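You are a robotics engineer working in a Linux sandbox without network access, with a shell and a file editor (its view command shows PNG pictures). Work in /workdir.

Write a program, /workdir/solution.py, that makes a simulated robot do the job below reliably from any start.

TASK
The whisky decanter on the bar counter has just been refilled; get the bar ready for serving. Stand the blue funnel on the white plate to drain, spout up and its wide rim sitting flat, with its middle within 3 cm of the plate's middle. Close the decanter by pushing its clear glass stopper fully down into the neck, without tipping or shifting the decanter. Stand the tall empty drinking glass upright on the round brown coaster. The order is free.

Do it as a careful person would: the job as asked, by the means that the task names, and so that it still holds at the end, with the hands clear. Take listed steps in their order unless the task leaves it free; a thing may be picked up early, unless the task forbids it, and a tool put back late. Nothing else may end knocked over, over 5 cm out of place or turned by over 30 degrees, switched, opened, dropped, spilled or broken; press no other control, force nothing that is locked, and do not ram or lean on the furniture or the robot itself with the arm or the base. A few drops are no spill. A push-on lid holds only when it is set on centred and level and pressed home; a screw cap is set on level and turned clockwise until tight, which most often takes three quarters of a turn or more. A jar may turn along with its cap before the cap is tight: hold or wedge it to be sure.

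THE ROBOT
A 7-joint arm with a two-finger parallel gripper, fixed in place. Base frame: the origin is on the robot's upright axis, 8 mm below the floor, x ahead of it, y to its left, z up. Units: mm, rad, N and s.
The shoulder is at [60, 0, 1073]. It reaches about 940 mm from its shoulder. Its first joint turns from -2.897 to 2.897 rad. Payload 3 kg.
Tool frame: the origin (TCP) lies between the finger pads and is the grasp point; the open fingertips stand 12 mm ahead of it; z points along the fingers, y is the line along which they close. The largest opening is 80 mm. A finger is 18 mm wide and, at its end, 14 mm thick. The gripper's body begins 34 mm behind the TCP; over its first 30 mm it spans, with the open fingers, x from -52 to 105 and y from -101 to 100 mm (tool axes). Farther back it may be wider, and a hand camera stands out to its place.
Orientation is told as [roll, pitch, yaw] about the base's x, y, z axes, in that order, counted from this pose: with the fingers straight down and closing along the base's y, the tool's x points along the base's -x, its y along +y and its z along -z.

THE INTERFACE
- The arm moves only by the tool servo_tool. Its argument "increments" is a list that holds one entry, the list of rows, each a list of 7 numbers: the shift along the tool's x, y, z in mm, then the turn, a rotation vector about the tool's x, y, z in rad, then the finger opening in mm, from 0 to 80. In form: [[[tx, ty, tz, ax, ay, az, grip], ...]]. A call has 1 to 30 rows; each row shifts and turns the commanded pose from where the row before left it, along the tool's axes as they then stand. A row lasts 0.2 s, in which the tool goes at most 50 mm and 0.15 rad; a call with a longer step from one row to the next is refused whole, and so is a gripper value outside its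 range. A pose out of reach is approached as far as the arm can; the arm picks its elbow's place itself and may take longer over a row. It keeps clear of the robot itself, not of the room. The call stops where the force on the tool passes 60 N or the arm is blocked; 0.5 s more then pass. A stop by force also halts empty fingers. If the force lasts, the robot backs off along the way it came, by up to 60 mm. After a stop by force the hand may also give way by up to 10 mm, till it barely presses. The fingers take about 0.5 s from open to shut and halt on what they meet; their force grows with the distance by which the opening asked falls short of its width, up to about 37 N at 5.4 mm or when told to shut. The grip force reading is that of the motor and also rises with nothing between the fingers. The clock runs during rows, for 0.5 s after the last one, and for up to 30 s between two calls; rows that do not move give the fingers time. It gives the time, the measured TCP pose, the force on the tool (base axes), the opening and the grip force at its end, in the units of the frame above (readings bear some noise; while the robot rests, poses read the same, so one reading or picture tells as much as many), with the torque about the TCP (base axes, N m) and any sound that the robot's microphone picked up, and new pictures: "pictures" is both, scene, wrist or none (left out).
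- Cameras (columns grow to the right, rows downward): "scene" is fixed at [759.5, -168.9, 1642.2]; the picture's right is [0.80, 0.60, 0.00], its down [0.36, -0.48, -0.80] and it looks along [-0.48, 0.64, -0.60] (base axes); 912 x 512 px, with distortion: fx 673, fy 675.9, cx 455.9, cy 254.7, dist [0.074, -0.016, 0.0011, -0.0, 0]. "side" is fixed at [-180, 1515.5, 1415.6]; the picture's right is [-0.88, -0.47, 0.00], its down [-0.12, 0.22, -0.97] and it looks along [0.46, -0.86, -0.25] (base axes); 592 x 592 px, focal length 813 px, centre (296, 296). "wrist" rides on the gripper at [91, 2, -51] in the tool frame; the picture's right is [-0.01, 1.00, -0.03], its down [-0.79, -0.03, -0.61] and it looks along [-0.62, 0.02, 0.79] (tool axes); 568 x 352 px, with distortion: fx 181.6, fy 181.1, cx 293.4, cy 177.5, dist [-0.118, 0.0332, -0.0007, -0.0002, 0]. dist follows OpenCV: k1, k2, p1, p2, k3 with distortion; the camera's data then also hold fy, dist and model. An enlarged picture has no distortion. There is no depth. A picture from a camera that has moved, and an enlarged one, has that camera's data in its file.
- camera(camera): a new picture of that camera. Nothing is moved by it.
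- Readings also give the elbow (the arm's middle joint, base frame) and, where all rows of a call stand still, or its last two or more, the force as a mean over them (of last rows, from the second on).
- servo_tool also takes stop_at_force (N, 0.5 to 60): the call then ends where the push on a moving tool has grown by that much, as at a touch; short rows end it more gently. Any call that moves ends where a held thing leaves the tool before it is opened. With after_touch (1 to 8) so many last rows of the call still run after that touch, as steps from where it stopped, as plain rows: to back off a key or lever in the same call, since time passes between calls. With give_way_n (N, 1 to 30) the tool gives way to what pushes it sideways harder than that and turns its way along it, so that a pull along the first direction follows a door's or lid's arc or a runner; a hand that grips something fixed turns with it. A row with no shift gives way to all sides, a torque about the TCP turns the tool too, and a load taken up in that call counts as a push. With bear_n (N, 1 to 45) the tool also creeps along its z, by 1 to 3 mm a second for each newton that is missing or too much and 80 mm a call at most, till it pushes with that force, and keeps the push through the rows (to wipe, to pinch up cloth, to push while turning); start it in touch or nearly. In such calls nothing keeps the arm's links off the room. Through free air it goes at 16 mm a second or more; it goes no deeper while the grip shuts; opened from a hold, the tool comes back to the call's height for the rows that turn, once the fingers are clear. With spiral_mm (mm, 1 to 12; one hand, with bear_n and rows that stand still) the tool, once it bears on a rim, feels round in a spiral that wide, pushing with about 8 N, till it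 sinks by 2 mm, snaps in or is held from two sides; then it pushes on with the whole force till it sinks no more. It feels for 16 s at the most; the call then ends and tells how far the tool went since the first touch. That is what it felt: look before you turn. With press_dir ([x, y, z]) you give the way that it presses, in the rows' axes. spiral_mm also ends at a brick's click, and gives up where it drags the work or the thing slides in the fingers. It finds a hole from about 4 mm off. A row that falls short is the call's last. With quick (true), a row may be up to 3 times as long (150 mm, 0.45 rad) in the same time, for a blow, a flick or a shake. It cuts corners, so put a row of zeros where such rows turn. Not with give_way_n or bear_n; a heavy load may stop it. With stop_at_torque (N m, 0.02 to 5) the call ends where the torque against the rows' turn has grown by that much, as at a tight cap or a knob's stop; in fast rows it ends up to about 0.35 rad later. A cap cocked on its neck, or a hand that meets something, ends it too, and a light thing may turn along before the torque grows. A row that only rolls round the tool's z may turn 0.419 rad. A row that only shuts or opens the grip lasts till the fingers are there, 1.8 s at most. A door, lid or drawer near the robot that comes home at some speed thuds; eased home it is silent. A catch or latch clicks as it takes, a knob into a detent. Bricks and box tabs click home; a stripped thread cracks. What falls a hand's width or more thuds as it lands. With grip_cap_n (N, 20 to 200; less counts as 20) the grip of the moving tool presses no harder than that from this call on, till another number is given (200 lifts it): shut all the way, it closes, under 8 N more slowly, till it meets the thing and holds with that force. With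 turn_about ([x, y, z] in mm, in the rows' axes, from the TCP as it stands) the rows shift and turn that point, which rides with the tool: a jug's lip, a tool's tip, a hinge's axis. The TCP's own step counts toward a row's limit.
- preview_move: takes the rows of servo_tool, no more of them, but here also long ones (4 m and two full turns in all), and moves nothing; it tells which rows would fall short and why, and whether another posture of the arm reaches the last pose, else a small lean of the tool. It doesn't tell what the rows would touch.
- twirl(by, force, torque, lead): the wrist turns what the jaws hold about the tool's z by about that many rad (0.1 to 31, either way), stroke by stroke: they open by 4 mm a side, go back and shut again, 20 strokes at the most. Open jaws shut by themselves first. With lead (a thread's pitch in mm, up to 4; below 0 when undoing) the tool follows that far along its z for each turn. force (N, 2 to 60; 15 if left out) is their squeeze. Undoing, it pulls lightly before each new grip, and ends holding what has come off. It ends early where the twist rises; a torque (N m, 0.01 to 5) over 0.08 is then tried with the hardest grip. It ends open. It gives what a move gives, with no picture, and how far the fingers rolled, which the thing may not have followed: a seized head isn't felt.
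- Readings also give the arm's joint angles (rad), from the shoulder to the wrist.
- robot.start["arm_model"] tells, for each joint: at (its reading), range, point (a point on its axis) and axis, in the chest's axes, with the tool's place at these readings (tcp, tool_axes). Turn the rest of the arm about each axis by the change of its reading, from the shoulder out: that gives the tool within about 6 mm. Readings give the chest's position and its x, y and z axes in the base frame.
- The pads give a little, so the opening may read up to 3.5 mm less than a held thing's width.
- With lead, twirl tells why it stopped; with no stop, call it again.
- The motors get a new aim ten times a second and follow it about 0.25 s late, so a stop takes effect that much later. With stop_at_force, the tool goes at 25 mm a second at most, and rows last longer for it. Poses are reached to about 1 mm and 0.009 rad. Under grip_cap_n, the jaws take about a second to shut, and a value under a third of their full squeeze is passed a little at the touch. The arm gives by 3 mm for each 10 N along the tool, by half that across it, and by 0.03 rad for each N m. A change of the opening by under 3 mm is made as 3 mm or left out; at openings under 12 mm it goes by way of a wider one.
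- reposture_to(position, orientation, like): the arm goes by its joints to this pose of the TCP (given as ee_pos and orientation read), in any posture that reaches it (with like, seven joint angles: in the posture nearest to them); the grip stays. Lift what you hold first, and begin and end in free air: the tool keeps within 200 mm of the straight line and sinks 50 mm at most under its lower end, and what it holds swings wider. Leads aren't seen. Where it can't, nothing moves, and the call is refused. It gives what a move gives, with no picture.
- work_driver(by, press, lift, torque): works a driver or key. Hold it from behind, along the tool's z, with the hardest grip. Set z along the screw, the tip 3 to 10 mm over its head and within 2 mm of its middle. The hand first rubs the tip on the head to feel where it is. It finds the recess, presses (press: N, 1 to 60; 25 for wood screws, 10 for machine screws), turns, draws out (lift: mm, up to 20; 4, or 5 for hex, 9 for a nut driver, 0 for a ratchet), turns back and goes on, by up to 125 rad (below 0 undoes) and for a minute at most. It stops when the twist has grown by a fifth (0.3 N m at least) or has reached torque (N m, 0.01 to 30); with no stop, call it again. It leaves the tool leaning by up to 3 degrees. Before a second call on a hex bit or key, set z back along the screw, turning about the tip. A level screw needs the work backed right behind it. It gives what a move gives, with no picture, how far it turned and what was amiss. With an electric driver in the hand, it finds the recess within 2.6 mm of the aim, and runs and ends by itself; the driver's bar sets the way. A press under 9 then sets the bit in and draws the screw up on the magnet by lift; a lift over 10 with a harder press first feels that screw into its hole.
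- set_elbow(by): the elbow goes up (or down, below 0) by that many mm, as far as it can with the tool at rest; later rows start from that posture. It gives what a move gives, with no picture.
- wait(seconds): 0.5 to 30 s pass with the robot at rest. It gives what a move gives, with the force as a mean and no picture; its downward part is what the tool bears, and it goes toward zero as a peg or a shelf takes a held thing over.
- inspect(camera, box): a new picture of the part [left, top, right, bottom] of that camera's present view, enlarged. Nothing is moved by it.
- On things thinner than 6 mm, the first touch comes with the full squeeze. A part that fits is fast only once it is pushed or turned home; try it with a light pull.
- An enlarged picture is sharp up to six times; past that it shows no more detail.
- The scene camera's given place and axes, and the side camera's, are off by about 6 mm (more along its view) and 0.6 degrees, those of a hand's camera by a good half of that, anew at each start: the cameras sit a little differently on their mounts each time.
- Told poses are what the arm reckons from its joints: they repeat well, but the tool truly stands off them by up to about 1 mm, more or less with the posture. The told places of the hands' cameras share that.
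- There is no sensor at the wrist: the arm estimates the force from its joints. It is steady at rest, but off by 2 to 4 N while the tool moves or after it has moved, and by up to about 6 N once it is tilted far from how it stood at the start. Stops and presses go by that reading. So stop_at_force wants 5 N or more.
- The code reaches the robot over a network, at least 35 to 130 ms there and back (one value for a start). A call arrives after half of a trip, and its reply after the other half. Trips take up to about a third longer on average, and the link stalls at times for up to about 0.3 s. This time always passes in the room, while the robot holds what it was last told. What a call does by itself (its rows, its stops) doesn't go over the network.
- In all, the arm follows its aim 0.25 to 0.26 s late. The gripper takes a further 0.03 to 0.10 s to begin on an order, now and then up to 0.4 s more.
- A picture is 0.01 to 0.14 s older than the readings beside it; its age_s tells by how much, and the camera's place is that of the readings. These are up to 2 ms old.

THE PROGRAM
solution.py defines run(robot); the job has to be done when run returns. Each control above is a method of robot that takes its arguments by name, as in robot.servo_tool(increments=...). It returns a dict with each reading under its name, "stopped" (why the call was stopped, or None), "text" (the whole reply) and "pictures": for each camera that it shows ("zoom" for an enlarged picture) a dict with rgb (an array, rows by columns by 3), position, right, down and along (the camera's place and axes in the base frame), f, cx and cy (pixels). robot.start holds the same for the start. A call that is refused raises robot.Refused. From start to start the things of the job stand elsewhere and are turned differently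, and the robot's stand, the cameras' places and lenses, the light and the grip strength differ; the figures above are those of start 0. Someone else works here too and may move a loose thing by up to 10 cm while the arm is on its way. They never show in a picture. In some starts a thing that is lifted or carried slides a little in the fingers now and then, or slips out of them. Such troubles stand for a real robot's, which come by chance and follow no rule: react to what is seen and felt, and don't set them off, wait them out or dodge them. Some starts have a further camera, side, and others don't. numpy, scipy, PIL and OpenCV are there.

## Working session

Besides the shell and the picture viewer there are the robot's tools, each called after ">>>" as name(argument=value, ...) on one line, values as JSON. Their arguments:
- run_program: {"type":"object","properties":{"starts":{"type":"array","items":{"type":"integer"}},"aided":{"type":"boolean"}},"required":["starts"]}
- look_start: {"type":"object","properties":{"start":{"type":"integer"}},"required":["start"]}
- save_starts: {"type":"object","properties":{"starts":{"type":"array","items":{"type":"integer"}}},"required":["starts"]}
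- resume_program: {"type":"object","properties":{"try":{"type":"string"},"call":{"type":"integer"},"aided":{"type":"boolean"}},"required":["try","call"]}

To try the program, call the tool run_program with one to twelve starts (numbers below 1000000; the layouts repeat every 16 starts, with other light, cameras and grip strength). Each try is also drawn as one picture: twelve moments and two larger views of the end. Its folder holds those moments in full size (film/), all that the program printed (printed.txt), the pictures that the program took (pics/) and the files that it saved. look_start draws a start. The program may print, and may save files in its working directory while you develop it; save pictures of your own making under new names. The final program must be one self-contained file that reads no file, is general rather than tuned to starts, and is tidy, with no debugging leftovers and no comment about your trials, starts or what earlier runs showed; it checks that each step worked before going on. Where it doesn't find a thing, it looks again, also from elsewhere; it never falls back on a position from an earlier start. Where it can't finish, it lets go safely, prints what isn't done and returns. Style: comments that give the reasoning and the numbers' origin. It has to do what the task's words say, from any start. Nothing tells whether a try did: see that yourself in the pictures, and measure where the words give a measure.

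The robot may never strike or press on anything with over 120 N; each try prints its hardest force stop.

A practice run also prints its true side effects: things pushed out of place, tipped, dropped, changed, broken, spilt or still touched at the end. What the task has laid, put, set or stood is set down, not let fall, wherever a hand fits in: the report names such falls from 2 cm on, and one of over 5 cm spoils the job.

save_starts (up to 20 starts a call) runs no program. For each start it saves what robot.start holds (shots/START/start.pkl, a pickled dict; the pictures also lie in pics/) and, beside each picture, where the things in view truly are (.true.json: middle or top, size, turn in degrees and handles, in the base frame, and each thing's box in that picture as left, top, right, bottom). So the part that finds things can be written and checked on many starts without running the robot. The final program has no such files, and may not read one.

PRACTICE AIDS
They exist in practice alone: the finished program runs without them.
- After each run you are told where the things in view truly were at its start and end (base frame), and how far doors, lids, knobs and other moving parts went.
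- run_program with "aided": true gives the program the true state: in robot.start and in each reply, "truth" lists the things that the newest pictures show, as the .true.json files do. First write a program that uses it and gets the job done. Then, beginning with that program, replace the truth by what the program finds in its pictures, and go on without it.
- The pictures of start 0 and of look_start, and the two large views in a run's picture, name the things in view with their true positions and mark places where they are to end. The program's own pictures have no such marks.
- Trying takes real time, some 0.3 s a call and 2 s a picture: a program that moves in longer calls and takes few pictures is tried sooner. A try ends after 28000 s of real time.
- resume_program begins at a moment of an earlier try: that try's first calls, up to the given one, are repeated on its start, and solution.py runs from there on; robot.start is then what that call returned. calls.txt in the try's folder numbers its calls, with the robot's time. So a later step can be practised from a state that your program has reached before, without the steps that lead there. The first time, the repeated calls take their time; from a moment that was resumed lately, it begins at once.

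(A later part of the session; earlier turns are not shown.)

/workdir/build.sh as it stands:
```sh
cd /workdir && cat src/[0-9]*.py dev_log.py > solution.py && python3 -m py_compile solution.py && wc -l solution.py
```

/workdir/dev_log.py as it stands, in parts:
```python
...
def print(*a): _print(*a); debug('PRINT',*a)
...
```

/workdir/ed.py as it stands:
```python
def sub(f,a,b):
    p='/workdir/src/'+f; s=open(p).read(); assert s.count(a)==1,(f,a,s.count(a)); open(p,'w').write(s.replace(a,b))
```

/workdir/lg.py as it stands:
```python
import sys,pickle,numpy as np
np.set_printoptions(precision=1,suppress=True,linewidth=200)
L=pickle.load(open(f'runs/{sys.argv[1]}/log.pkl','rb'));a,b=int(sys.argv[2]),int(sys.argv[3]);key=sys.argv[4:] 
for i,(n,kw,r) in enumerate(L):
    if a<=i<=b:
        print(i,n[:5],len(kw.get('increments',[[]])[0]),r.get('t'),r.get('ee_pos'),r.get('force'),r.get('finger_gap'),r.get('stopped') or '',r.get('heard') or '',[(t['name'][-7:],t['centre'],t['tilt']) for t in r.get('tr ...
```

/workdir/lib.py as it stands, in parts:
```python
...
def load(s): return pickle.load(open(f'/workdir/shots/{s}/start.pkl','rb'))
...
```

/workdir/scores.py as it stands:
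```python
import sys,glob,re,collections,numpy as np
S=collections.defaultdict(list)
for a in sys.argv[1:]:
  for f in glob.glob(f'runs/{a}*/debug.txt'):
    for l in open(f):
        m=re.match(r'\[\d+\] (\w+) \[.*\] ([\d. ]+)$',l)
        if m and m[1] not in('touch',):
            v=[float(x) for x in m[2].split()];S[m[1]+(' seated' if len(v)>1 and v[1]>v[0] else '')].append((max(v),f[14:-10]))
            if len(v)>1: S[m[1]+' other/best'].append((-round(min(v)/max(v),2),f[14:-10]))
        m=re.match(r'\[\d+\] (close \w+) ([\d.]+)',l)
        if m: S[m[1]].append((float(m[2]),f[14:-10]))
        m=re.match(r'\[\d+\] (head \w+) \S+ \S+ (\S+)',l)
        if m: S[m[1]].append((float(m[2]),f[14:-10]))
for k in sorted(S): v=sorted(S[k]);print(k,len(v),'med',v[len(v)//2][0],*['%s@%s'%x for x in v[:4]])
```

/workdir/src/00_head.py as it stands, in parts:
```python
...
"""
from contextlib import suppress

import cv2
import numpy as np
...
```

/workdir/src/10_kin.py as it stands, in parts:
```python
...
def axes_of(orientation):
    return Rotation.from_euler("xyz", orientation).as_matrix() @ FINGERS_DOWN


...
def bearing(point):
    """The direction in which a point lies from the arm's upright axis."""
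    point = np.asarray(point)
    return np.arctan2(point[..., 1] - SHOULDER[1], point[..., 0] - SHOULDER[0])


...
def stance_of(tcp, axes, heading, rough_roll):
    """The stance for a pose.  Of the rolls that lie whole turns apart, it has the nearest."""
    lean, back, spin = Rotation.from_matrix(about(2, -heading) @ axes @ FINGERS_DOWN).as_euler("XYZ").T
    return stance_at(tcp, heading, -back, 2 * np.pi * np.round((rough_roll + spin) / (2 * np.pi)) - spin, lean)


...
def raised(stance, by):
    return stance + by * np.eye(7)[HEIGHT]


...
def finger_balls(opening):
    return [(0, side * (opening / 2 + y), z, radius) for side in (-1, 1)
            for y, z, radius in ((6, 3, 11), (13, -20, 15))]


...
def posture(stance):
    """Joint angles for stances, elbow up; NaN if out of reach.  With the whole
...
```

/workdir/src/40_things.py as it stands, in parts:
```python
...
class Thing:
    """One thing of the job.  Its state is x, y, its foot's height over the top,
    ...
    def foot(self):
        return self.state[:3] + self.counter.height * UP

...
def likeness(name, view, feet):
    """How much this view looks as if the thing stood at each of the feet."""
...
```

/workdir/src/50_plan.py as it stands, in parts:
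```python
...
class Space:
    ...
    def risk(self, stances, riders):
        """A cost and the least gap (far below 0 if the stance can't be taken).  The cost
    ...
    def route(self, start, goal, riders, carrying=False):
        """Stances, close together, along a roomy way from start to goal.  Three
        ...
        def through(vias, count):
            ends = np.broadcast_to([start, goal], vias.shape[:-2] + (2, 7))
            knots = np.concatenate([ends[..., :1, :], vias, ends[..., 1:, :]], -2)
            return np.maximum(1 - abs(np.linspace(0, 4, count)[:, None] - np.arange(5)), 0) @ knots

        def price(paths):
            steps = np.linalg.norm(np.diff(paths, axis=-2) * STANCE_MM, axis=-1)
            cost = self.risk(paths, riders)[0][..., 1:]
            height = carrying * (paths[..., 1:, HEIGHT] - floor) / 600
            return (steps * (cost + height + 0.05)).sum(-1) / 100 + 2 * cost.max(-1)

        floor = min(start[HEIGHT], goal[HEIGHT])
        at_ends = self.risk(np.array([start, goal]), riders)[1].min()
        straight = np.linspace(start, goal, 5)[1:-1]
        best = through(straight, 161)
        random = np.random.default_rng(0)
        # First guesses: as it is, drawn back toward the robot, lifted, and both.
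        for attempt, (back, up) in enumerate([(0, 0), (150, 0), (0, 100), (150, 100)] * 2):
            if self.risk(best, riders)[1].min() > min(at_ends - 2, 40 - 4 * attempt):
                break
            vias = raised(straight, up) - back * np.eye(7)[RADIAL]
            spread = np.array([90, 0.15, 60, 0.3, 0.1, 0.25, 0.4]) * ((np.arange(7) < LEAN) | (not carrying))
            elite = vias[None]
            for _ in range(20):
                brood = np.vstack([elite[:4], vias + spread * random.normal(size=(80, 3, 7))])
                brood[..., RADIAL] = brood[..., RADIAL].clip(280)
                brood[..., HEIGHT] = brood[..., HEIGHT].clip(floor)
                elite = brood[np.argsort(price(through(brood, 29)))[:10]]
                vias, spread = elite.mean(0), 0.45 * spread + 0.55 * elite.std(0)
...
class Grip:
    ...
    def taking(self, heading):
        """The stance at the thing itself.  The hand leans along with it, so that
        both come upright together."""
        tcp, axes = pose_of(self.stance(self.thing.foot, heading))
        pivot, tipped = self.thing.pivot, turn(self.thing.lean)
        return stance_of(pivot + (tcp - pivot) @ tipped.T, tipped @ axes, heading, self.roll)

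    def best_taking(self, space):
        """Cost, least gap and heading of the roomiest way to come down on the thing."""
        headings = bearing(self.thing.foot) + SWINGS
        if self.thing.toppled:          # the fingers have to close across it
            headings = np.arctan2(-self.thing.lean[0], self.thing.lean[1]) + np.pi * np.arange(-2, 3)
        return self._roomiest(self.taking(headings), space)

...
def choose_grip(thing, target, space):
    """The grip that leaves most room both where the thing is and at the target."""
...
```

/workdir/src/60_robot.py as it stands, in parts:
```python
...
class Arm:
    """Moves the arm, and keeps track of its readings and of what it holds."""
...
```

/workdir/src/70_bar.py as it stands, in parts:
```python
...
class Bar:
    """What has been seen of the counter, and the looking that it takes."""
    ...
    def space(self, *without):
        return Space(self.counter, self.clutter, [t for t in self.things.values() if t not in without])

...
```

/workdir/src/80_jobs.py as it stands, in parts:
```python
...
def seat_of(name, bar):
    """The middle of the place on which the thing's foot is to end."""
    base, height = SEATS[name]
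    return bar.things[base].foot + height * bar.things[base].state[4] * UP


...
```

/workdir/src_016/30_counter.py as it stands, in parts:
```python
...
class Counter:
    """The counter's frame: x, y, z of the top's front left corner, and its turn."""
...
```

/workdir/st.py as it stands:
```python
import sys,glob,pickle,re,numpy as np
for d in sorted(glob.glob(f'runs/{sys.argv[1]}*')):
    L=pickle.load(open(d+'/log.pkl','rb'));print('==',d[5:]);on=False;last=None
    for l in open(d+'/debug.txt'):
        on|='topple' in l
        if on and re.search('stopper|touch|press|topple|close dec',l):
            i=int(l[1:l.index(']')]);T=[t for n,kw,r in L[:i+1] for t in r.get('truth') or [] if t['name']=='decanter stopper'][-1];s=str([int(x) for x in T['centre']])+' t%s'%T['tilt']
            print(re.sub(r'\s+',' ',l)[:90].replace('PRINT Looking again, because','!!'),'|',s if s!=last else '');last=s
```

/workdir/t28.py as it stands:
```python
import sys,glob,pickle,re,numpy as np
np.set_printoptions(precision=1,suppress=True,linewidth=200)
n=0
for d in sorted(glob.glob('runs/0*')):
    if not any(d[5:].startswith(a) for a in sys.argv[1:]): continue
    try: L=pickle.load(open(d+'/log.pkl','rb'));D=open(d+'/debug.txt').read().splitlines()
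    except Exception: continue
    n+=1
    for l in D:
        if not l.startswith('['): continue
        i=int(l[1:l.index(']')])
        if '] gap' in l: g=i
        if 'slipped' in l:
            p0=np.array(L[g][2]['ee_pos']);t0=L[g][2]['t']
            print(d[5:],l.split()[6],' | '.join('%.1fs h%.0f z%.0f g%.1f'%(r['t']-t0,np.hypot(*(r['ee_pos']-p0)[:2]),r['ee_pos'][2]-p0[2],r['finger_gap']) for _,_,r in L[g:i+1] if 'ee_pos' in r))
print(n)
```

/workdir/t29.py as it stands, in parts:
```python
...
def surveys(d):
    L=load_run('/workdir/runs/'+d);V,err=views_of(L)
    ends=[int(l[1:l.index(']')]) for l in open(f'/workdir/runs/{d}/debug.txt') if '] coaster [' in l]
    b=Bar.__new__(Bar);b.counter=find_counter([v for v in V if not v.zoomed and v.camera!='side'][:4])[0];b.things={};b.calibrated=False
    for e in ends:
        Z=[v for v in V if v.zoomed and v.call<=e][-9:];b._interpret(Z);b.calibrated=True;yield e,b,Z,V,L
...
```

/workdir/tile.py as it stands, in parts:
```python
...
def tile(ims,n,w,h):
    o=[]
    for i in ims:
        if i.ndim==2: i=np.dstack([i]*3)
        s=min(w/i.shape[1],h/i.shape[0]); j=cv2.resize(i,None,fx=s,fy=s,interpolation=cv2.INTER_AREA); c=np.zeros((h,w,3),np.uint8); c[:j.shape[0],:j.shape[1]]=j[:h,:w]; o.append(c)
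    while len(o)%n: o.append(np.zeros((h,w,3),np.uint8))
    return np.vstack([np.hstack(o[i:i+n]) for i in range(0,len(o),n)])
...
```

```bash
cd /workdir && sh build.sh; python3 st.py 018 | cut -c1-130 | awk '/^==/{k=0} k++<15'
```

```text
1638 solution.py
== 018_start76
[33] topple 1.89  | [683, -2, 961] t0
[59] stopper [601. 375. -27.] 0.19 0.09 0.58  | [817, -73, 945] t78
[59] head stopper 0.80 0 29.22 -1.86 1.17 -0.50 0.00  | 
[62] close stopper 0.27 [ 1. -1. 0.]  | 
[65] wide stopper 0.42 [ 1. -2. 0.]  | 
[66] close stopper 0.26 [-0.5 0.5 0. ]  | 
[66] !! the stopper is no longer where it was.  | 
[91] stopper [601. 375. -27.] 0.19 0.08 0.56  | 
[91] head stopper 0.80 0 29.40 -1.80 1.25 -0.44 0.00  | 
[94] close stopper 0.35 [ 0.5 -1. 0. ]  | 
[99] head stopper 0.80 0 28.18 0.00  | [816, -73, 983] t78
[105] close decanter 0.40 [ 0. -0.5 0. ]  | [533, -53, 1213] t2
[107] close stopper 0.45 [ 0.1 0.5 -0. ]  | 
[110] touch [-0.2 0.3 0.4] 47.00  | [533, -53, 1148] t2
== 018_start80
[34] topple 4.91  | [509, 356, 960] t0
[61] stopper [525. 186. -27.] 0.24 0.13 0.71  | [512, 322, 944] t78
[61] head stopper 0.90 0 11.18 1.76 -0.91 -1.00 0.00  | 
[65] close stopper 0.33 [-1. 0. 0.]  | 
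[70] head stopper 0.90 0 28.69 0.72  | [510, 322, 982] t78
[77] close decanter 0.41 [-1. -1. 0.]  | [448, 211, 1223] t0
[79] close stopper 0.53 [-1.4 0.5 0. ]  | [447, 211, 1224] t1
[82] touch [-0.3 -1.2 -1. ] 46.90  | [447, 209, 1147] t0
[85] head stopper -0.00 0 23.33 0.32 0.00 0.00 0.00  | [447, 209, 1146] t0
[87] close stopper 0.64 [1. 3. 0.]  | 
[92] press 15 [ 446.7 208.9 1157.5] [ 0.6 0.1 15.9] 47.60  | 
[93] press 25 [ 446.6 208.8 1157.4] [ 2.5 1.4 25.3] 47.60  | 
[94] press 35 [ 446.7 208.8 1157.1] [ 0.8 0.6 34.6] 47.60  | [447, 209, 1146] t1
[95] press 45 [ 446.7 208.9 1156.3] [-0.3 -0.2 44.8] 47.60 snap  | [447, 209, 1145] t0
== 018_start83
[33] topple 0.53  | [576, 369, 951] t0
[59] stopper [591. 148. -27.] 0.24 0.11 0.41  | [543, 248, 946] t131
[59] head stopper 1.25 0 1.17 1.26 -2.22 -0.40 0.00  | 
[64] close stopper 0.44 [-1.5 0. 0. ]  | 
[69] head stopper 1.25 0 26.48 1.36  | [543, 248, 985] t131
[77] close decanter 0.13 [-1.5 3. 0. ]  | [499, 169, 1243] t2
[81] close decanter 0.12 [-0.5 0. 0. ]  | 
[117] stopper [591. 147. -27.] 0.25 0.10 0.42  | [541, 250, 946] t131
[117] head stopper 1.25 0 2.97 1.28 -2.25 -0.44 0.00  | 
[121] close stopper 0.26 [-4.5 8.5 0. ]  | 
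[124] wide stopper 0.58 [-1. -1. 0.]  | 
[125] close stopper 0.26 [-5. 9. 0.]  | 
[125] !! the stopper is no longer where it was.  | 
[150] stopper [591. 147. -27.] 0.26 0.11 0.42  | 
== 018_start84
[34] topple 3.24  | [517, 439, 949] t0
[60] stopper [480. 373. -27.] 0.19 0.14 0.59  | [582, 568, 933] t78
[60] head stopper 0.65 0 -16.96 3.42 1.20 -0.61 0.00  | 
[60] !! there is no room for the hand at the stopper.  | 
[84] stopper [479. 372. -27.] 0.19 0.15 0.59  | 
[84] head stopper 0.75 -3.14 -16.38 -2.84 1.22 -0.59 0.00  | 
[84] !! there is no room for the hand at the stopper.  | 
[107] stopper [480. 374. -27.] 0.20 0.14 0.60  | 
[107] head stopper 0.65 0 -16.93 3.42 1.19 -0.61 0.00  | 
[107] !! there is no room for the hand at the stopper.  | 
[131] stopper [479. 373. -27.] 0.18 0.13 0.61  | 
[131] head stopper 0.65 0 -16.94 3.41 1.19 -0.62 0.00  | 
[131] !! there is no room for the hand at the stopper.  | 
[154] stopper [479. 373. -27.] 0.19 0.14 0.61  | 
== 018_start86
[33] topple 3.90  | [496, 438, 960] t0
[59] stopper [431. 297. -27.] 0.18 0.08 0.43  | [473, 546, 944] t78
[59] head stopper 0.65 0 -30.99 3.36 1.23 -0.57 0.00  | 
[59] !! there is no room for the hand at the stopper.  | 
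[84] stopper [430. 295. -27.] 0.18 0.09 0.42  | 
[84] head stopper 0.65 0 -29.61 3.36 1.22 -0.57 0.00  | 
[84] !! there is no room for the hand at the stopper.  | 
[107] stopper [431. 296. -27.] 0.18 0.10 0.44  | 
[107] head stopper 0.65 0 -31.29 3.36 1.22 -0.57 0.00  | 
[107] !! there is no room for the hand at the stopper.  | 
[132] stopper [430. 296. -27.] 0.17 0.09 0.43  | 
[132] head stopper 0.60 -3.14 -30.49 -2.91 1.21 -0.54 0.00  | 
[132] !! there is no room for the hand at the stopper.  | 
[156] stopper [429. 296. -27.] 0.18 0.09 0.44  | 
== 018_start89
```

```bash
cd /workdir && tail -7 runs/018_start89/debug.txt | head -3; cat > t30.py <<'E'
from t29 import *
e,b,Z,V,L=next(surveys('018_start89'))
class R: start=L[-1][3]
arm=Arm(R);
k=[x for x in L if x[0]=='reposture_to'][-1];print(arm.joints,arm.stance)
t=b.things['stopper'];sp=b.space(t);g=choose_grip(t,seat_of('stopper',b),sp);c,gap,h=g.best_taking(sp);goal=raised(g.taking(h),g.hover);print(goal,c,gap,posture(goal))
S=b.space();print(S.risk(np.array([arm.stance,goal]),arm.riders))
p=np.linspace(arm.stance,goal,21);print(S.risk(p,arm.riders)[1])
try: p=S.route(arm.stance,goal,arm.riders);print(S.risk(p,arm.riders)[1][::8])
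except Trouble as x: print(x)
E
python3 t30.py; python3 lg.py 018_start89 22 30 | cut -c1-100
```

```text
[28] ERR dz 0.4 co 1.9 pl 2.0 fu 1.1 gl 1.1 de 1.2 st 1.1
[28] head stopper 0.40 0 12.24 -1.60 0.00 0.00 0.00
[28] PRINT Giving up, because there is no clear way for the arm.
[ 0.74 -0.89 -0.03  2.63 -0.04  0.65 -3.11] [ 404.52    0.71 1260.2     0.     -0.      0.75   -3.14]
[ 703.01    0.08 1021.18   -1.6     0.      0.4     0.  ] 1.0237359620869773 12.244043199375426 [ 0.27  0.56 -0.12  1.42 -0.35  1.23  1.82]
(array([0.15, 0.96]), array([33.96, 12.24]))
[ 33.96  12.33   9.81  23.34  40.82  25.3   20.26  12.75  14.09  -5.93 -14.7   -5.9  -22.31 -21.08 -11.24  -1.34   7.17  18.69 -12.65 -16.01  12.24]
there is no clear way for the arm
22 repos 0 30.2 [542.9, -15.1, 1259.5] [-1.7, 0.3, 0.2] 80.0   []
23 inspe 0 None None None None   []
24 repos 0 33.7 [411.2, -13.1, 1304.1] [-1.0, -0.1, -1.4] 80.0   []
25 repos 0 36.5 [318.0, 128.2, 1338.7] [0.3, -2.2, -1.5] 80.0   []
26 repos 0 38.6 [323.9, 234.7, 1295.5] [-0.8, -2.4, -0.8] 80.0   []
27 repos 0 40.2 [365.8, 264.8, 1260.2] [0.3, 2.1, -0.4] 80.0   []
28 inspe 0 None None None None   []
```

```bash
cd /workdir && nproc && cat > t31.py <<'E'
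from t29 import *
from multiprocessing import Pool
def f(d):
    e,b,Z,V,L=next(surveys(d[5:]))
    st=[]
    for v in Z:
        if v.camera=='wrist':
            r=v.reading;A=axes_of(r['orientation']);p=np.array(r['ee_pos']);h=np.arctan2(A[1,2],A[0,2]);st.append(stance_of(p,A,h,r['joint angles'][6]+h-bearing(p)))
    return d[5:],b.counter.state,{n:t.state for n,t in b.things.items()},b.clutter,st
if __name__=='__main__':
    pickle.dump(Pool(4).map(f,sorted(glob.glob('runs/016*')+glob.glob('runs/013*')+glob.glob('runs/012*')+['runs/018_start89'])),open('cache/bars.pkl','wb'))
E
cat > t32.py <<'E'
from t29 import *
from multiprocessing import Pool
def f(x):
    d,cs,th,cl,st=x;b=Bar.__new__(Bar);b.counter=Counter(cs);b.clutter=cl;b.things={}
    for n,s in th.items(): b.things[n]=Thing(n,b.counter,s);b.things[n].state[:]=s
    S=b.space();o=[]
    for n in('glass','funnel','stopper'):
        t=b.things[n];sp=b.space(t);g=choose_grip(t,seat_of(n,b),sp);c,gap,h=g.best_taking(sp);goal=raised(g.taking(h),g.hover)
        for s in (st[0],st[-1]):
            t0=time.process_time();ends=S.risk(np.array([s,goal]),finger_balls(80))[1].min()
            try: m=S.risk(S.route(s,goal,finger_balls(80)),finger_balls(80))[1].min()
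            except Trouble: m=-99
            o.append((d,n,round(ends),round(m),round(time.process_time()-t0,1)))
    return o
if __name__=='__main__':
    R=sum(Pool(4).map(f,pickle.load(open('cache/bars.pkl','rb'))),[])
    print(len(R),'time',sum(r[4] for r in R),max(r[4] for r in R));print(*[r for r in R if r[3]<min(r[2]-3,15)],sep='\n')
E
export OMP_NUM_THREADS=1 OPENBLAS_NUM_THREADS=1; time python3 t31.py; time python3 t32.py
```

```text
2
222 time 211.5 5.1
('012_start73', 'stopper', 11, 5, 4.8)
('013_start89', 'stopper', 12, 6, 5.0)
('013_start89', 'stopper', 12, 3, 5.0)
('016_start105', 'stopper', 11, 6, 5.1)
('016_start105', 'stopper', 11, 5, 4.8)
('018_start89', 'stopper', 12, 6, 4.9)
('018_start89', 'stopper', 12, -99, 4.8)
real	2m19.799s
user	4m15.972s
sys	0m19.018s

real	2m12.555s
user	4m15.841s
sys	0m3.702s
```

```bash
cd /workdir && python3 - <<'E'
from ed import sub
sub('50_plan.py','''        straight = np.linspace(start, goal, 5)[1:-1]
        best = through(straight, 161)
''','''        best = np.linspace(start, goal, 161)
''')
sub('50_plan.py','''        # First guesses: as it is, drawn back toward the robot, lifted, and both.
        for attempt, (back, up) in enumerate([(0, 0), (150, 0), (0, 100), (150, 100)] * 2):
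''','''        # First guesses: points inside the straight way, then points out to its ends;
        # each as they are, drawn back toward the robot, lifted, and both.
        for attempt, (line, up, back) in enumerate(product((best[40:121:40], best[::80]), (0, 100), (0, 150))):
''')
sub('50_plan.py','raised(straight, up)','raised(line, up)')
sub('00_head.py','from contextlib import suppress\n','from contextlib import suppress\nfrom itertools import product\n')
E
export OMP_NUM_THREADS=1 OPENBLAS_NUM_THREADS=1; time python3 t32.py; grep -h "head stopper" runs/016_start105/debug.txt runs/013_start89/debug.txt; sed -i 's/v=\[float(x) for x in m\[2\].split()\];/v=[float(x) for x in m[2].split()];/; s/min(v)\/max(v)/sorted(v)[-2]\/max(v)/' scores.py; python3 scores.py 016
```

```text
222 time 190.3 4.4
('013_start89', 'stopper', 12, 8, 4.4)
[64] head stopper 0.40 0 13.20 -1.28 0.00 -0.00
[72] head stopper 0.40 0 25.45 1.20
[64] head stopper 0.40 0 14.52 -1.28
[72] head stopper 0.40 0 24.83 1.20
close coaster 12 med 0.61 0.57@100 0.57@101 0.57@102 0.58@106
close decanter 12 med 0.61 0.45@103 0.49@107 0.51@105 0.59@100
close funnel 23 med 0.77 0.1@108 0.27@101 0.28@101 0.29@101
close glass 12 med 0.91 0.88@105 0.89@100 0.89@104 0.89@106
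close plate 11 med 0.64 0.51@106 0.56@109 0.57@111 0.59@102
close stopper 25 med 0.6 0.48@100 0.48@103 0.48@109 0.5@100
coaster 29 med 0.9 0.81@101 0.81@103 0.82@101 0.82@101
decanter 29 med 0.81 0.67@111 0.72@111 0.75@109 0.76@103
funnel 17 med 0.7 0.44@100 0.52@106 0.6@103 0.61@102
funnel other/best 29 med -0.08 -0.81@103 -0.81@111 -0.8@107 -0.8@108
funnel seated 12 med 1.0 0.64@100 0.83@106 0.85@103 0.92@105
glass 12 med 0.8 0.73@108 0.74@106 0.74@111 0.78@107
glass other/best 29 med -0.36 -0.56@106 -0.53@107 -0.5@110 -0.43@100
glass seated 17 med 0.76 0.64@101 0.65@101 0.65@101 0.65@101
head funnel 30 med 49.99 32.75@107 36.01@101 36.23@106 36.41@101
head glass 24 med 38.4 7.01@100 15.42@106 27.83@105 28.68@109
head stopper 26 med 24.84 9.99@100 13.2@105 14.33@109 16.67@103
plate 29 med 0.68 0.53@103 0.61@101 0.61@101 0.61@101
stopper 16 med 0.62 0.33@103 0.44@107 0.48@109 0.49@111
stopper other/best 29 med -0.4 -0.56@109 -0.55@103 -0.55@106 -0.54@107
stopper seated 13 med 0.53 0.35@107 0.38@106 0.43@111 0.46@103
real	1m58.195s
user	3m47.875s
sys	0m3.158s
```

```bash
cd /workdir && cat > t33.py <<'E'
from t29 import *
ims=[]
for d,n in zip(sys.argv[1::2],sys.argv[2::2]):
    e,b,Z,V,L=next(surveys(d));t=b.things[n]
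    print(d,[(v.camera[:2],round(float(likeness(n,v,t.foot[None])[0]),2)) for v in Z])
    ims+=[Z[1].rgb[...,::-1],Z[-1].rgb[...,::-1],cv2.applyColorMap(cv2.resize((b.clutter.T[::-1]*0.7).clip(0,255).astype(np.uint8),None,fx=3,fy=3,interpolation=0),cv2.COLORMAP_JET)]
cv2.imwrite('v/a.png',tile(ims,3,440,280))
E
python3 t33.py 016_start103 stopper 016_start100 funnel
```

```text
016_start103 [('wr', -0.35), ('sc', 0.31), ('si', 0.29), ('wr', 0.16), ('wr', 0.36), ('wr', 0.08), ('wr', 0.45), ('wr', 0.34), ('wr', -0.01)]
016_start100 [('wr', 0.22), ('sc', 0.47), ('si', 0.46), ('wr', 0.56), ('wr', 0.24), ('wr', 0.6), ('wr', 0.17), ('wr', 0.37), ('wr', 0.21)]
```

View /workdir/v/a.png

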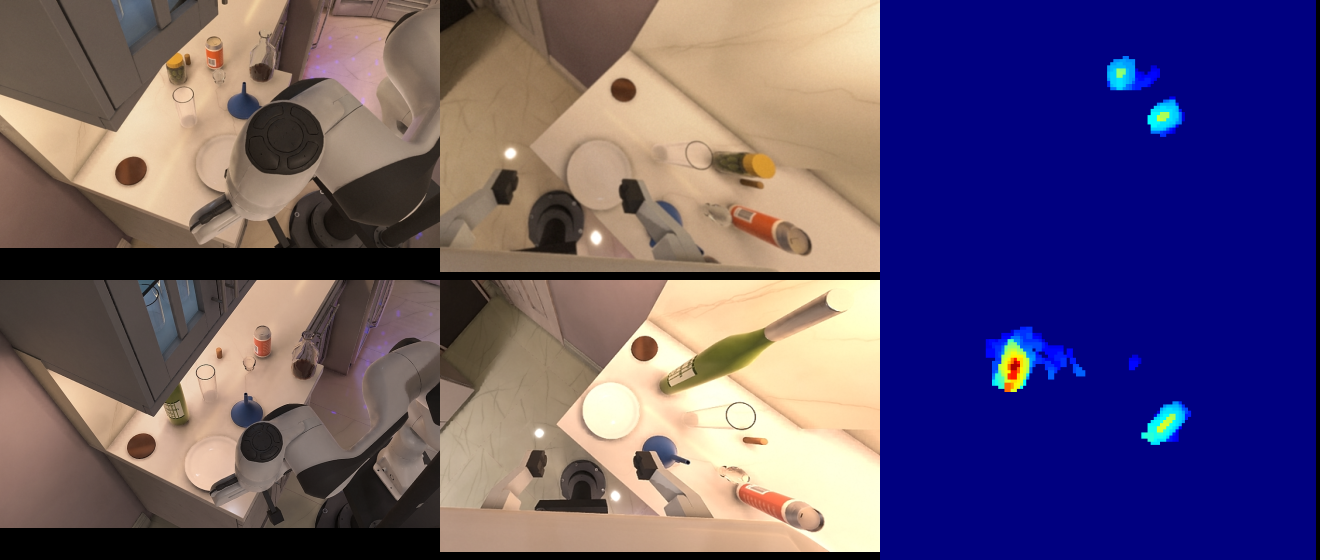

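```bash
cd /workdir && sh build.sh
```

```text
1639 solution.py
```

>>> run_program(starts=[101,112,113,114,115,116,117,118,119,120,121,122])

```text
start 101: the program ran to its end; ended at 201 s after 105 calls; force stops 0; side effects: none; picture: runs/019_start101/film.png
truly, at the start (base frame, mm): funnel middle [429.0, 331.0, 981.0], turned 174.0 degrees; side plate middle [227.0, 430.0, 928.0], turned 41.0 degrees; crystal decanter middle [501.0, 148.0, 1022.0], turned -23.0 degrees; highball glass middle [496.0, 490.0, 991.0], turned 166.0 degrees; coaster middle [326.0, 725.0, 922.0], turned 79.0 degrees; whisky tumbler middle [602.0, 454.0, 1455.0], turned -36.0 degrees; whisky tumbler middle [511.0, 528.0, 1455.0], turned -45.0 degrees; whisky tumbler middle [422.0, 601.0, 1455.0], turned -30.0 degrees
truly, at the end (base frame, mm): funnel middle [227.0, 430.0, 987.0], turned -160.0 degrees; side plate middle [227.0, 430.0, 928.0], turned 41.0 degrees; crystal decanter middle [501.0, 148.0, 1022.0], turned -23.0 degrees; highball glass middle [328.0, 726.0, 998.0], turned -179.0 degrees; coaster middle [326.0, 725.0, 922.0], turned 79.0 degrees; decanter stopper middle [501.0, 148.0, 1141.0], turned -38.0 degrees; whisky tumbler middle [602.0, 454.0, 1455.0], turned -36.0 degrees
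truly, parts that move: left bar cabinet drawer slides from 0 (shut) to 408 (open) mm: 0 at the start, 0 to 0 on the way, 0 at the end
The bar is ready.

start 112: the program ran to its end; ended at 238 s after 118 calls; force stops 0; side effects: none; picture: runs/019_start112/film.png
truly, at the start (base frame, mm): funnel middle [325.0, 342.0, 985.0], turned -136.0 degrees; side plate middle [244.0, 553.0, 932.0], turned 112.0 degrees; crystal decanter middle [447.0, 209.0, 1026.0], turned -73.0 degrees; highball glass middle [479.0, 551.0, 995.0], turned -47.0 degrees; coaster middle [576.0, 670.0, 926.0], turned 151.0 degrees; decanter stopper middle [509.0, 356.0, 960.0], turned -11.0 degrees
truly, at the end (base frame, mm): funnel middle [242.0, 554.0, 991.0], turned -93.0 degrees; side plate middle [244.0, 553.0, 932.0], turned 112.0 degrees; crystal decanter middle [446.0, 209.0, 1026.0], turned -73.0 degrees; highball glass middle [573.0, 674.0, 1002.0], turned 44.0 degrees; coaster middle [576.0, 670.0, 926.0], turned 151.0 degrees; decanter stopper middle [446.0, 209.0, 1145.0], turned -2.0 degrees
truly, parts that move: left bar cabinet drawer slides from 0 (shut) to 408 (open) mm: 0 at the start, 0 to 0 on the way, 0 at the end
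The bar is ready.

start 113: the program ran to its end; ended at 194 s after 107 calls; force stops 0; side effects: none; picture: runs/019_start113/film.png
truly, at the start (base frame, mm): funnel middle [386.0, 506.0, 968.0], turned 76.0 degrees; side plate middle [130.0, 543.0, 915.0], turned -27.0 degrees; crystal decanter middle [541.0, 448.0, 1009.0], turned 42.0 degrees; highball glass middle [272.0, 745.0, 978.0], turned 170.0 degrees; coaster middle [114.0, 755.0, 909.0], turned -28.0 degrees
truly, at the end (base frame, mm): funnel middle [131.0, 546.0, 974.0], turned 98.0 degrees; side plate middle [130.0, 543.0, 915.0], turned -27.0 degrees; crystal decanter middle [541.0, 447.0, 1009.0], turned 42.0 degrees; highball glass middle [114.0, 754.0, 985.0], turned -176.0 degrees; coaster middle [114.0, 755.0, 909.0], turned -28.0 degrees; decanter stopper middle [541.0, 447.0, 1128.0], turned -4.0 degrees
truly, parts that move: left bar cabinet drawer slides from 0 (shut) to 408 (open) mm: 52.2 at the start, 52.2 to 52.2 on the way, 52.2 at the end
The bar is ready.

start 114: the program ran to its end; ended at 216 s after 107 calls; force stops 0; side effects: none; picture: runs/019_start114/film.png
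truly, at the start (base frame, mm): funnel middle [333.0, 453.0, 974.0], turned 65.0 degrees; side plate middle [204.0, 611.0, 922.0], turned -49.0 degrees; crystal decanter middle [443.0, 275.0, 1015.0], turned 89.0 degrees; highball glass middle [468.0, 569.0, 984.0], turned -58.0 degrees; coaster middle [391.0, 689.0, 915.0], turned -94.0 degrees; whisky tumbler middle [497.0, 642.0, 1449.0], turned -54.0 degrees
truly, at the end (base frame, mm): funnel middle [203.0, 613.0, 980.0], turned 84.0 degrees; side plate middle [204.0, 611.0, 922.0], turned -49.0 degrees; crystal decanter middle [443.0, 276.0, 1015.0], turned 89.0 degrees; highball glass middle [390.0, 689.0, 991.0], turned -52.0 degrees; coaster middle [391.0, 689.0, 915.0], turned -94.0 degrees; decanter stopper middle [443.0, 276.0, 1135.0], turned 19.0 degrees; rooibos box middle [628.0, 336.0, 972.0], turned -166.0 degrees
truly, parts that move: left bar cabinet drawer slides from 0 (shut) to 408 (open) mm: 0 at the start, 0 to 0 on the way, 0 at the end
The bar is ready.

start 115: the program ran to its end; ended at 205 s after 115 calls; force stops 0; side effects: none; picture: runs/019_start115/film.png
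truly, at the start (base frame, mm): funnel middle [410.0, 299.0, 976.0], turned -24.0 degrees; side plate middle [237.0, 559.0, 923.0], turned 32.0 degrees; crystal decanter middle [498.0, 171.0, 1017.0], turned -140.0 degrees; highball glass middle [487.0, 546.0, 986.0], turned 135.0 degrees; coaster middle [344.0, 742.0, 917.0], turned -161.0 degrees; decanter stopper middle [576.0, 369.0, 951.0], turned -51.0 degrees
truly, at the end (base frame, mm): funnel middle [237.0, 561.0, 982.0], turned 4.0 degrees; side plate middle [237.0, 559.0, 923.0], turned 32.0 degrees; crystal decanter middle [497.0, 172.0, 1017.0], turned -140.0 degrees; highball glass middle [343.0, 743.0, 993.0], turned 152.0 degrees; coaster middle [344.0, 742.0, 917.0], turned -161.0 degrees; decanter stopper middle [497.0, 172.0, 1136.0], turned -51.0 degrees; whisky tumbler middle [602.0, 496.0, 1451.0], turned -48.0 degrees
truly, parts that move: left bar cabinet drawer slides from 0 (shut) to 408 (open) mm: 0 at the start, 0 to 0 on the way, 0 at the end
The bar is ready.

start 116: the program ran to its end; ended at 209 s after 107 calls; force stops 0; side effects: none; picture: runs/019_start116/film.png
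truly, at the start (base frame, mm): funnel middle [342.0, 499.0, 973.0], turned -25.0 degrees; side plate middle [173.0, 657.0, 921.0], turned -24.0 degrees; crystal decanter middle [450.0, 246.0, 1014.0], turned -34.0 degrees; highball glass middle [447.0, 611.0, 983.0], turned -48.0 degrees; coaster middle [314.0, 882.0, 914.0], turned -92.0 degrees; whisky tumbler middle [440.0, 649.0, 1448.0], turned -49.0 degrees; whisky tumbler middle [358.0, 728.0, 1448.0], turned -34.0 degrees
truly, at the end (base frame, mm): funnel middle [173.0, 658.0, 979.0], turned -6.0 degrees; side plate middle [173.0, 657.0, 921.0], turned -24.0 degrees; crystal decanter middle [450.0, 246.0, 1014.0], turned -34.0 degrees; highball glass middle [315.0, 883.0, 990.0], turned -68.0 degrees; coaster middle [314.0, 882.0, 914.0], turned -92.0 degrees; decanter stopper middle [450.0, 246.0, 1134.0], turned 32.0 degrees; drink can middle [591.0, 364.0, 972.0], turned 63.0 degrees
truly, parts that move: left bar cabinet drawer slides from 0 (shut) to 408 (open) mm: 0 at the start, 0 to 0 on the way, 0 at the end
The bar is ready.

start 117: the program ran to its end; ended at 212 s after 106 calls; force stops 0; side effects: none; picture: runs/019_start117/film.png
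truly, at the start (base frame, mm): funnel middle [429.0, 331.0, 981.0], turned 174.0 degrees; side plate middle [227.0, 430.0, 928.0], turned 41.0 degrees; crystal decanter middle [501.0, 148.0, 1022.0], turned -23.0 degrees; highball glass middle [496.0, 490.0, 991.0], turned 166.0 degrees; coaster middle [326.0, 725.0, 922.0], turned 79.0 degrees
truly, at the end (base frame, mm): funnel middle [227.0, 430.0, 987.0], turned -162.0 degrees; side plate middle [227.0, 430.0, 928.0], turned 41.0 degrees; crystal decanter middle [501.0, 148.0, 1022.0], turned -23.0 degrees; highball glass middle [326.0, 726.0, 998.0], turned -173.0 degrees; coaster middle [326.0, 725.0, 922.0], turned 79.0 degrees; decanter stopper middle [501.0, 148.0, 1141.0], turned -52.0 degrees; whisky tumbler middle [602.0, 454.0, 1455.0], turned -36.0 degrees
truly, parts that move: left bar cabinet drawer slides from 0 (shut) to 408 (open) mm: 0 at the start, 0 to 0 on the way, 0 at the end
The bar is ready.

start 118: the program ran to its end; ended at 219 s after 107 calls; force stops 0; side effects: none; picture: runs/019_start118/film.png
truly, at the start (base frame, mm): funnel middle [328.0, 432.0, 984.0], turned -141.0 degrees; side plate middle [179.0, 664.0, 932.0], turned 85.0 degrees; crystal decanter middle [430.0, 268.0, 1026.0], turned -130.0 degrees; highball glass middle [417.0, 555.0, 995.0], turned -64.0 degrees; coaster middle [346.0, 884.0, 925.0], turned -28.0 degrees; whisky tumbler middle [347.0, 734.0, 1459.0], turned -36.0 degrees; whisky tumbler middle [427.0, 652.0, 1459.0], turned -51.0 degrees
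truly, at the end (base frame, mm): funnel middle [179.0, 665.0, 991.0], turned -121.0 degrees; side plate middle [179.0, 664.0, 932.0], turned 85.0 degrees; crystal decanter middle [430.0, 268.0, 1026.0], turned -130.0 degrees; highball glass middle [345.0, 883.0, 1002.0], turned -49.0 degrees; coaster middle [346.0, 884.0, 925.0], turned -28.0 degrees; decanter stopper middle [430.0, 268.0, 1145.0], turned -37.0 degrees
truly, parts that move: left bar cabinet drawer slides from 0 (shut) to 408 (open) mm: 0 at the start, 0 to 0 on the way, 0 at the end
The bar is ready.

start 119: the program ran to its end; ended at 309 s after 168 calls; force stops 0; side effects: decanter/cap tipped; picture: runs/019_start119/film.png
truly, at the start (base frame, mm): funnel middle [424.0, 350.0, 968.0], turned -130.0 degrees; side plate middle [257.0, 519.0, 915.0], turned 101.0 degrees; crystal decanter middle [523.0, 220.0, 1009.0], turned -138.0 degrees; highball glass middle [471.0, 554.0, 978.0], turned 37.0 degrees; coaster middle [391.0, 790.0, 909.0], turned 167.0 degrees; decanter stopper middle [564.0, 380.0, 943.0], turned -50.0 degrees; drink can middle [666.0, 343.0, 966.0], turned 88.0 degrees
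truly, at the end (base frame, mm): funnel middle [259.0, 520.0, 974.0], turned -91.0 degrees; side plate middle [257.0, 519.0, 915.0], turned 101.0 degrees; crystal decanter middle [523.0, 220.0, 1009.0], turned -138.0 degrees; highball glass middle [388.0, 787.0, 985.0], turned 52.0 degrees; coaster middle [391.0, 790.0, 909.0], turned 167.0 degrees; decanter stopper middle [434.0, 252.0, 938.0], turned -8.0 degrees; drink can middle [666.0, 343.0, 966.0], turned 88.0 degrees
truly, parts that move: left bar cabinet drawer slides from 0 (shut) to 408 (open) mm: 0 at the start, 0 to 0 on the way, 0 at the end
Looking again, because the stopper slipped out of the fingers.
Looking again, because there is no room for the hand at the stopper.
Looking again, because there is no room for the hand at the stopper.
Looking again, because there is no room for the hand at the stopper.
Not done: the stopper is not in its place at the decanter.

start 120: the program ran to its end; ended at 204 s after 108 calls; force stops 0; side effects: none; picture: runs/019_start120/film.png
truly, at the start (base frame, mm): funnel middle [246.0, 412.0, 979.0], turned 141.0 degrees; side plate middle [69.0, 667.0, 926.0], turned -48.0 degrees; crystal decanter middle [389.0, 294.0, 1020.0], turned -180.0 degrees; highball glass middle [407.0, 609.0, 989.0], turned 143.0 degrees; coaster middle [393.0, 815.0, 920.0], turned 69.0 degrees; whisky tumbler middle [565.0, 508.0, 1453.0], turned -36.0 degrees
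truly, at the end (base frame, mm): funnel middle [71.0, 667.0, 985.0], turned -162.0 degrees; side plate middle [69.0, 667.0, 926.0], turned -48.0 degrees; crystal decanter middle [389.0, 294.0, 1020.0], turned -180.0 degrees; highball glass middle [393.0, 815.0, 996.0], turned 145.0 degrees; coaster middle [393.0, 815.0, 920.0], turned 69.0 degrees; decanter stopper middle [389.0, 294.0, 1139.0], turned -17.0 degrees; whisky tumbler middle [565.0, 508.0, 1453.0], turned -36.0 degrees
truly, parts that move: left bar cabinet drawer slides from 0 (shut) to 408 (open) mm: 0 at the start, 0 to 0 on the way, 0 at the end
The bar is ready.

start 121: the program ran to its end; ended at 222 s after 119 calls; force stops 0; side effects: none; picture: runs/019_start121/film.png
truly, at the start (base frame, mm): funnel middle [501.0, 88.0, 971.0], turned -162.0 degrees; side plate middle [457.0, 367.0, 919.0], turned 137.0 degrees; crystal decanter middle [635.0, -28.0, 1012.0], turned -170.0 degrees; highball glass middle [698.0, 228.0, 981.0], turned -176.0 degrees; coaster middle [657.0, 557.0, 912.0], turned 17.0 degrees
truly, at the end (base frame, mm): funnel middle [456.0, 368.0, 977.0], turned -129.0 degrees; side plate middle [457.0, 367.0, 919.0], turned 137.0 degrees; crystal decanter middle [635.0, -28.0, 1012.0], turned -170.0 degrees; highball glass middle [658.0, 559.0, 988.0], turned -141.0 degrees; coaster middle [657.0, 557.0, 912.0], turned 17.0 degrees; decanter stopper middle [635.0, -28.0, 1132.0], turned 83.0 degrees; gift box middle [888.0, -39.0, 969.0], turned -70.0 degrees
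truly, parts that move: left bar cabinet drawer slides from 0 (shut) to 408 (open) mm: 0 at the start, 0 to 0 on the way, 0 at the end
The bar is ready.

start 122: the program ran to its end; ended at 205 s after 107 calls; force stops 0; side effects: none; picture: runs/019_start122/film.png
truly, at the start (base frame, mm): funnel middle [341.0, 504.0, 969.0], turned -130.0 degrees; side plate middle [106.0, 456.0, 916.0], turned -120.0 degrees; crystal decanter middle [563.0, 410.0, 1010.0], turned -177.0 degrees; highball glass middle [321.0, 678.0, 979.0], turned -12.0 degrees; coaster middle [169.0, 755.0, 910.0], turned -114.0 degrees; whisky tumbler middle [75.0, 711.0, 1443.0], turned -15.0 degrees; whisky tumbler middle [190.0, 695.0, 1443.0], turned 3.0 degrees; whisky tumbler middle [303.0, 681.0, 1443.0], turned -12.0 degrees; whisky tumbler middle [420.0, 667.0, 1443.0], turned -4.0 degrees; shot glass middle [357.0, 784.0, 1428.0], turned -21.0 degrees; water goblet middle [82.0, 748.0, 1674.0], turned 0.0 degrees; water goblet middle [183.0, 738.0, 1674.0], turned -10.0 degrees
truly, at the end (base frame, mm): funnel middle [105.0, 456.0, 975.0], turned -107.0 degrees; side plate middle [106.0, 456.0, 916.0], turned -120.0 degrees; crystal decanter middle [563.0, 410.0, 1010.0], turned -177.0 degrees; highball glass middle [169.0, 756.0, 986.0], turned 18.0 degrees; coaster middle [169.0, 755.0, 910.0], turned -114.0 degrees; decanter stopper middle [563.0, 410.0, 1129.0], turned -16.0 degrees; wine bottle middle [726.0, 533.0, 1056.0], turned 38.0 degrees; whisky tumbler middle [534.0, 655.0, 1443.0], turned 1.0 degrees; whisky tumbler middle [420.0, 667.0, 1443.0], turned -4.0 degrees
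truly, parts that move: left bar cabinet drawer slides from 0 (shut) to 408 (open) mm: 0 at the start, 0 to 0 on the way, 0 at the end
The bar is ready.
```

```bash
cd /workdir && python3 scores.py 019
```

```text
close coaster 12 med 0.58 0.45@112 0.46@113 0.49@121 0.57@115
close decanter 11 med 0.61 0.5@121 0.51@114 0.54@116 0.57@122
close funnel 14 med 0.83 0.12@115 0.77@120 0.79@122 0.81@112
close glass 12 med 0.91 0.86@112 0.89@114 0.9@121 0.9@122
close plate 12 med 0.61 0.52@113 0.52@122 0.56@118 0.57@101
close stopper 23 med 0.62 0.51@114 0.53@116 0.55@114 0.55@119
coaster 27 med 0.92 0.83@117 0.84@101 0.88@116 0.89@112
decanter 27 med 0.84 0.77@117 0.77@120 0.78@101 0.79@116
funnel 12 med 0.7 0.58@117 0.59@119 0.64@120 0.65@118
funnel other/best 27 med -0.78 -0.84@119 -0.83@119 -0.83@119 -0.83@119
funnel seated 15 med 0.89 0.81@119 0.81@119 0.81@119 0.81@119
glass 12 med 0.78 0.76@114 0.76@120 0.77@116 0.77@118
glass other/best 27 med -0.37 -0.51@113 -0.51@122 -0.47@119 -0.47@120
glass seated 15 med 0.91 0.66@101 0.72@121 0.87@115 0.87@122
head funnel 25 med 56.89 36.1@122 39.06@117 39.22@101 42.34@119
head glass 24 med 48.08 10.88@116 14.86@122 26.84@121 30.59@120
head stopper 27 med 24.74 -999.0@119 -999.0@119 -999.0@119 13.13@121
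plate 27 med 0.72 0.59@112 0.63@112 0.63@115 0.63@119
stopper 16 med 0.58 0.31@119 0.32@119 0.32@119 0.32@119
stopper other/best 27 med -0.38 -0.56@119 -0.55@119 -0.53@119 -0.53@119
stopper seated 11 med 0.55 0.36@116 0.45@112 0.46@117 0.46@122
```

```bash
cd /workdir && python3 t28.py 019; grep -E "stopper|!" runs/019_start119/debug.txt | tail -18 | cut -c1-110; python3 t29.py 019_start119 stopper $(grep "] coaster" runs/019_start119/debug.txt | sed -n 2p | sed 's/\[\([0-9]*\)\].*/\1/')
```

```text
019_start119 stopper 0.0s h0 z0 g47.8 | 3.2s h0 z44 g47.8 | 7.2s h109 z49 g0.0
12
[58]   ! stopped in row 29: the force on the tool changed b | heard: None
[59]   ! stopped in row 4: the force on the tool changed by | heard: None
[63] head stopper 0.30 0 16.36 -0.96 0.00 0.00 0.00
[67] close stopper 0.55 [0.5 0.  0. ]
[72] head stopper 0.30 0 23.95 0.00
[73]   ! stopped in row 13: the held thing left the tool; t | heard: None
[73] PRINT Looking again, because the stopper slipped out of the fingers.
[97] stopper [538.  64. -27.] 0.18 0.11 0.32
[97] head stopper 0.65 0 -999.00 0.65 2.13 -0.74 0.00
[97] PRINT Looking again, because there is no room for the hand at the stopper.
[121] stopper [538.  64. -27.] 0.17 0.11 0.31
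[121] head stopper 0.60 0 -999.00 0.68 2.24 -0.70 0.00
[121] PRINT Looking again, because there is no room for the hand at the stopper.
[144] stopper [538.  64. -27.] 0.17 0.11 0.32
[144] head stopper 0.70 0 -999.00 0.70 2.16 -0.64 0.00
[144] PRINT Looking again, because there is no room for the hand at the stopper.
[168] stopper [538.  64. -27.] 0.17 0.11 0.32
[168] PRINT Not done: the stopper is not in its place at the decanter.
26 [563.99 379.94   0.     0.02   1.01   0.     0.  ]
97 [433.72 248.81 -27.     0.09   1.     2.17  -0.74]
(array([-3.5, -9.5,  0. ]), np.float64(0.49496848030118795))
121 [431.24 244.15 -27.     0.02   0.98   2.21  -0.7 ]
144 [430.45 240.81 -27.    -0.27   1.     2.16  -0.65]
168 [430.96 241.72 -27.    -0.31   0.99   2.19  -0.64]
```

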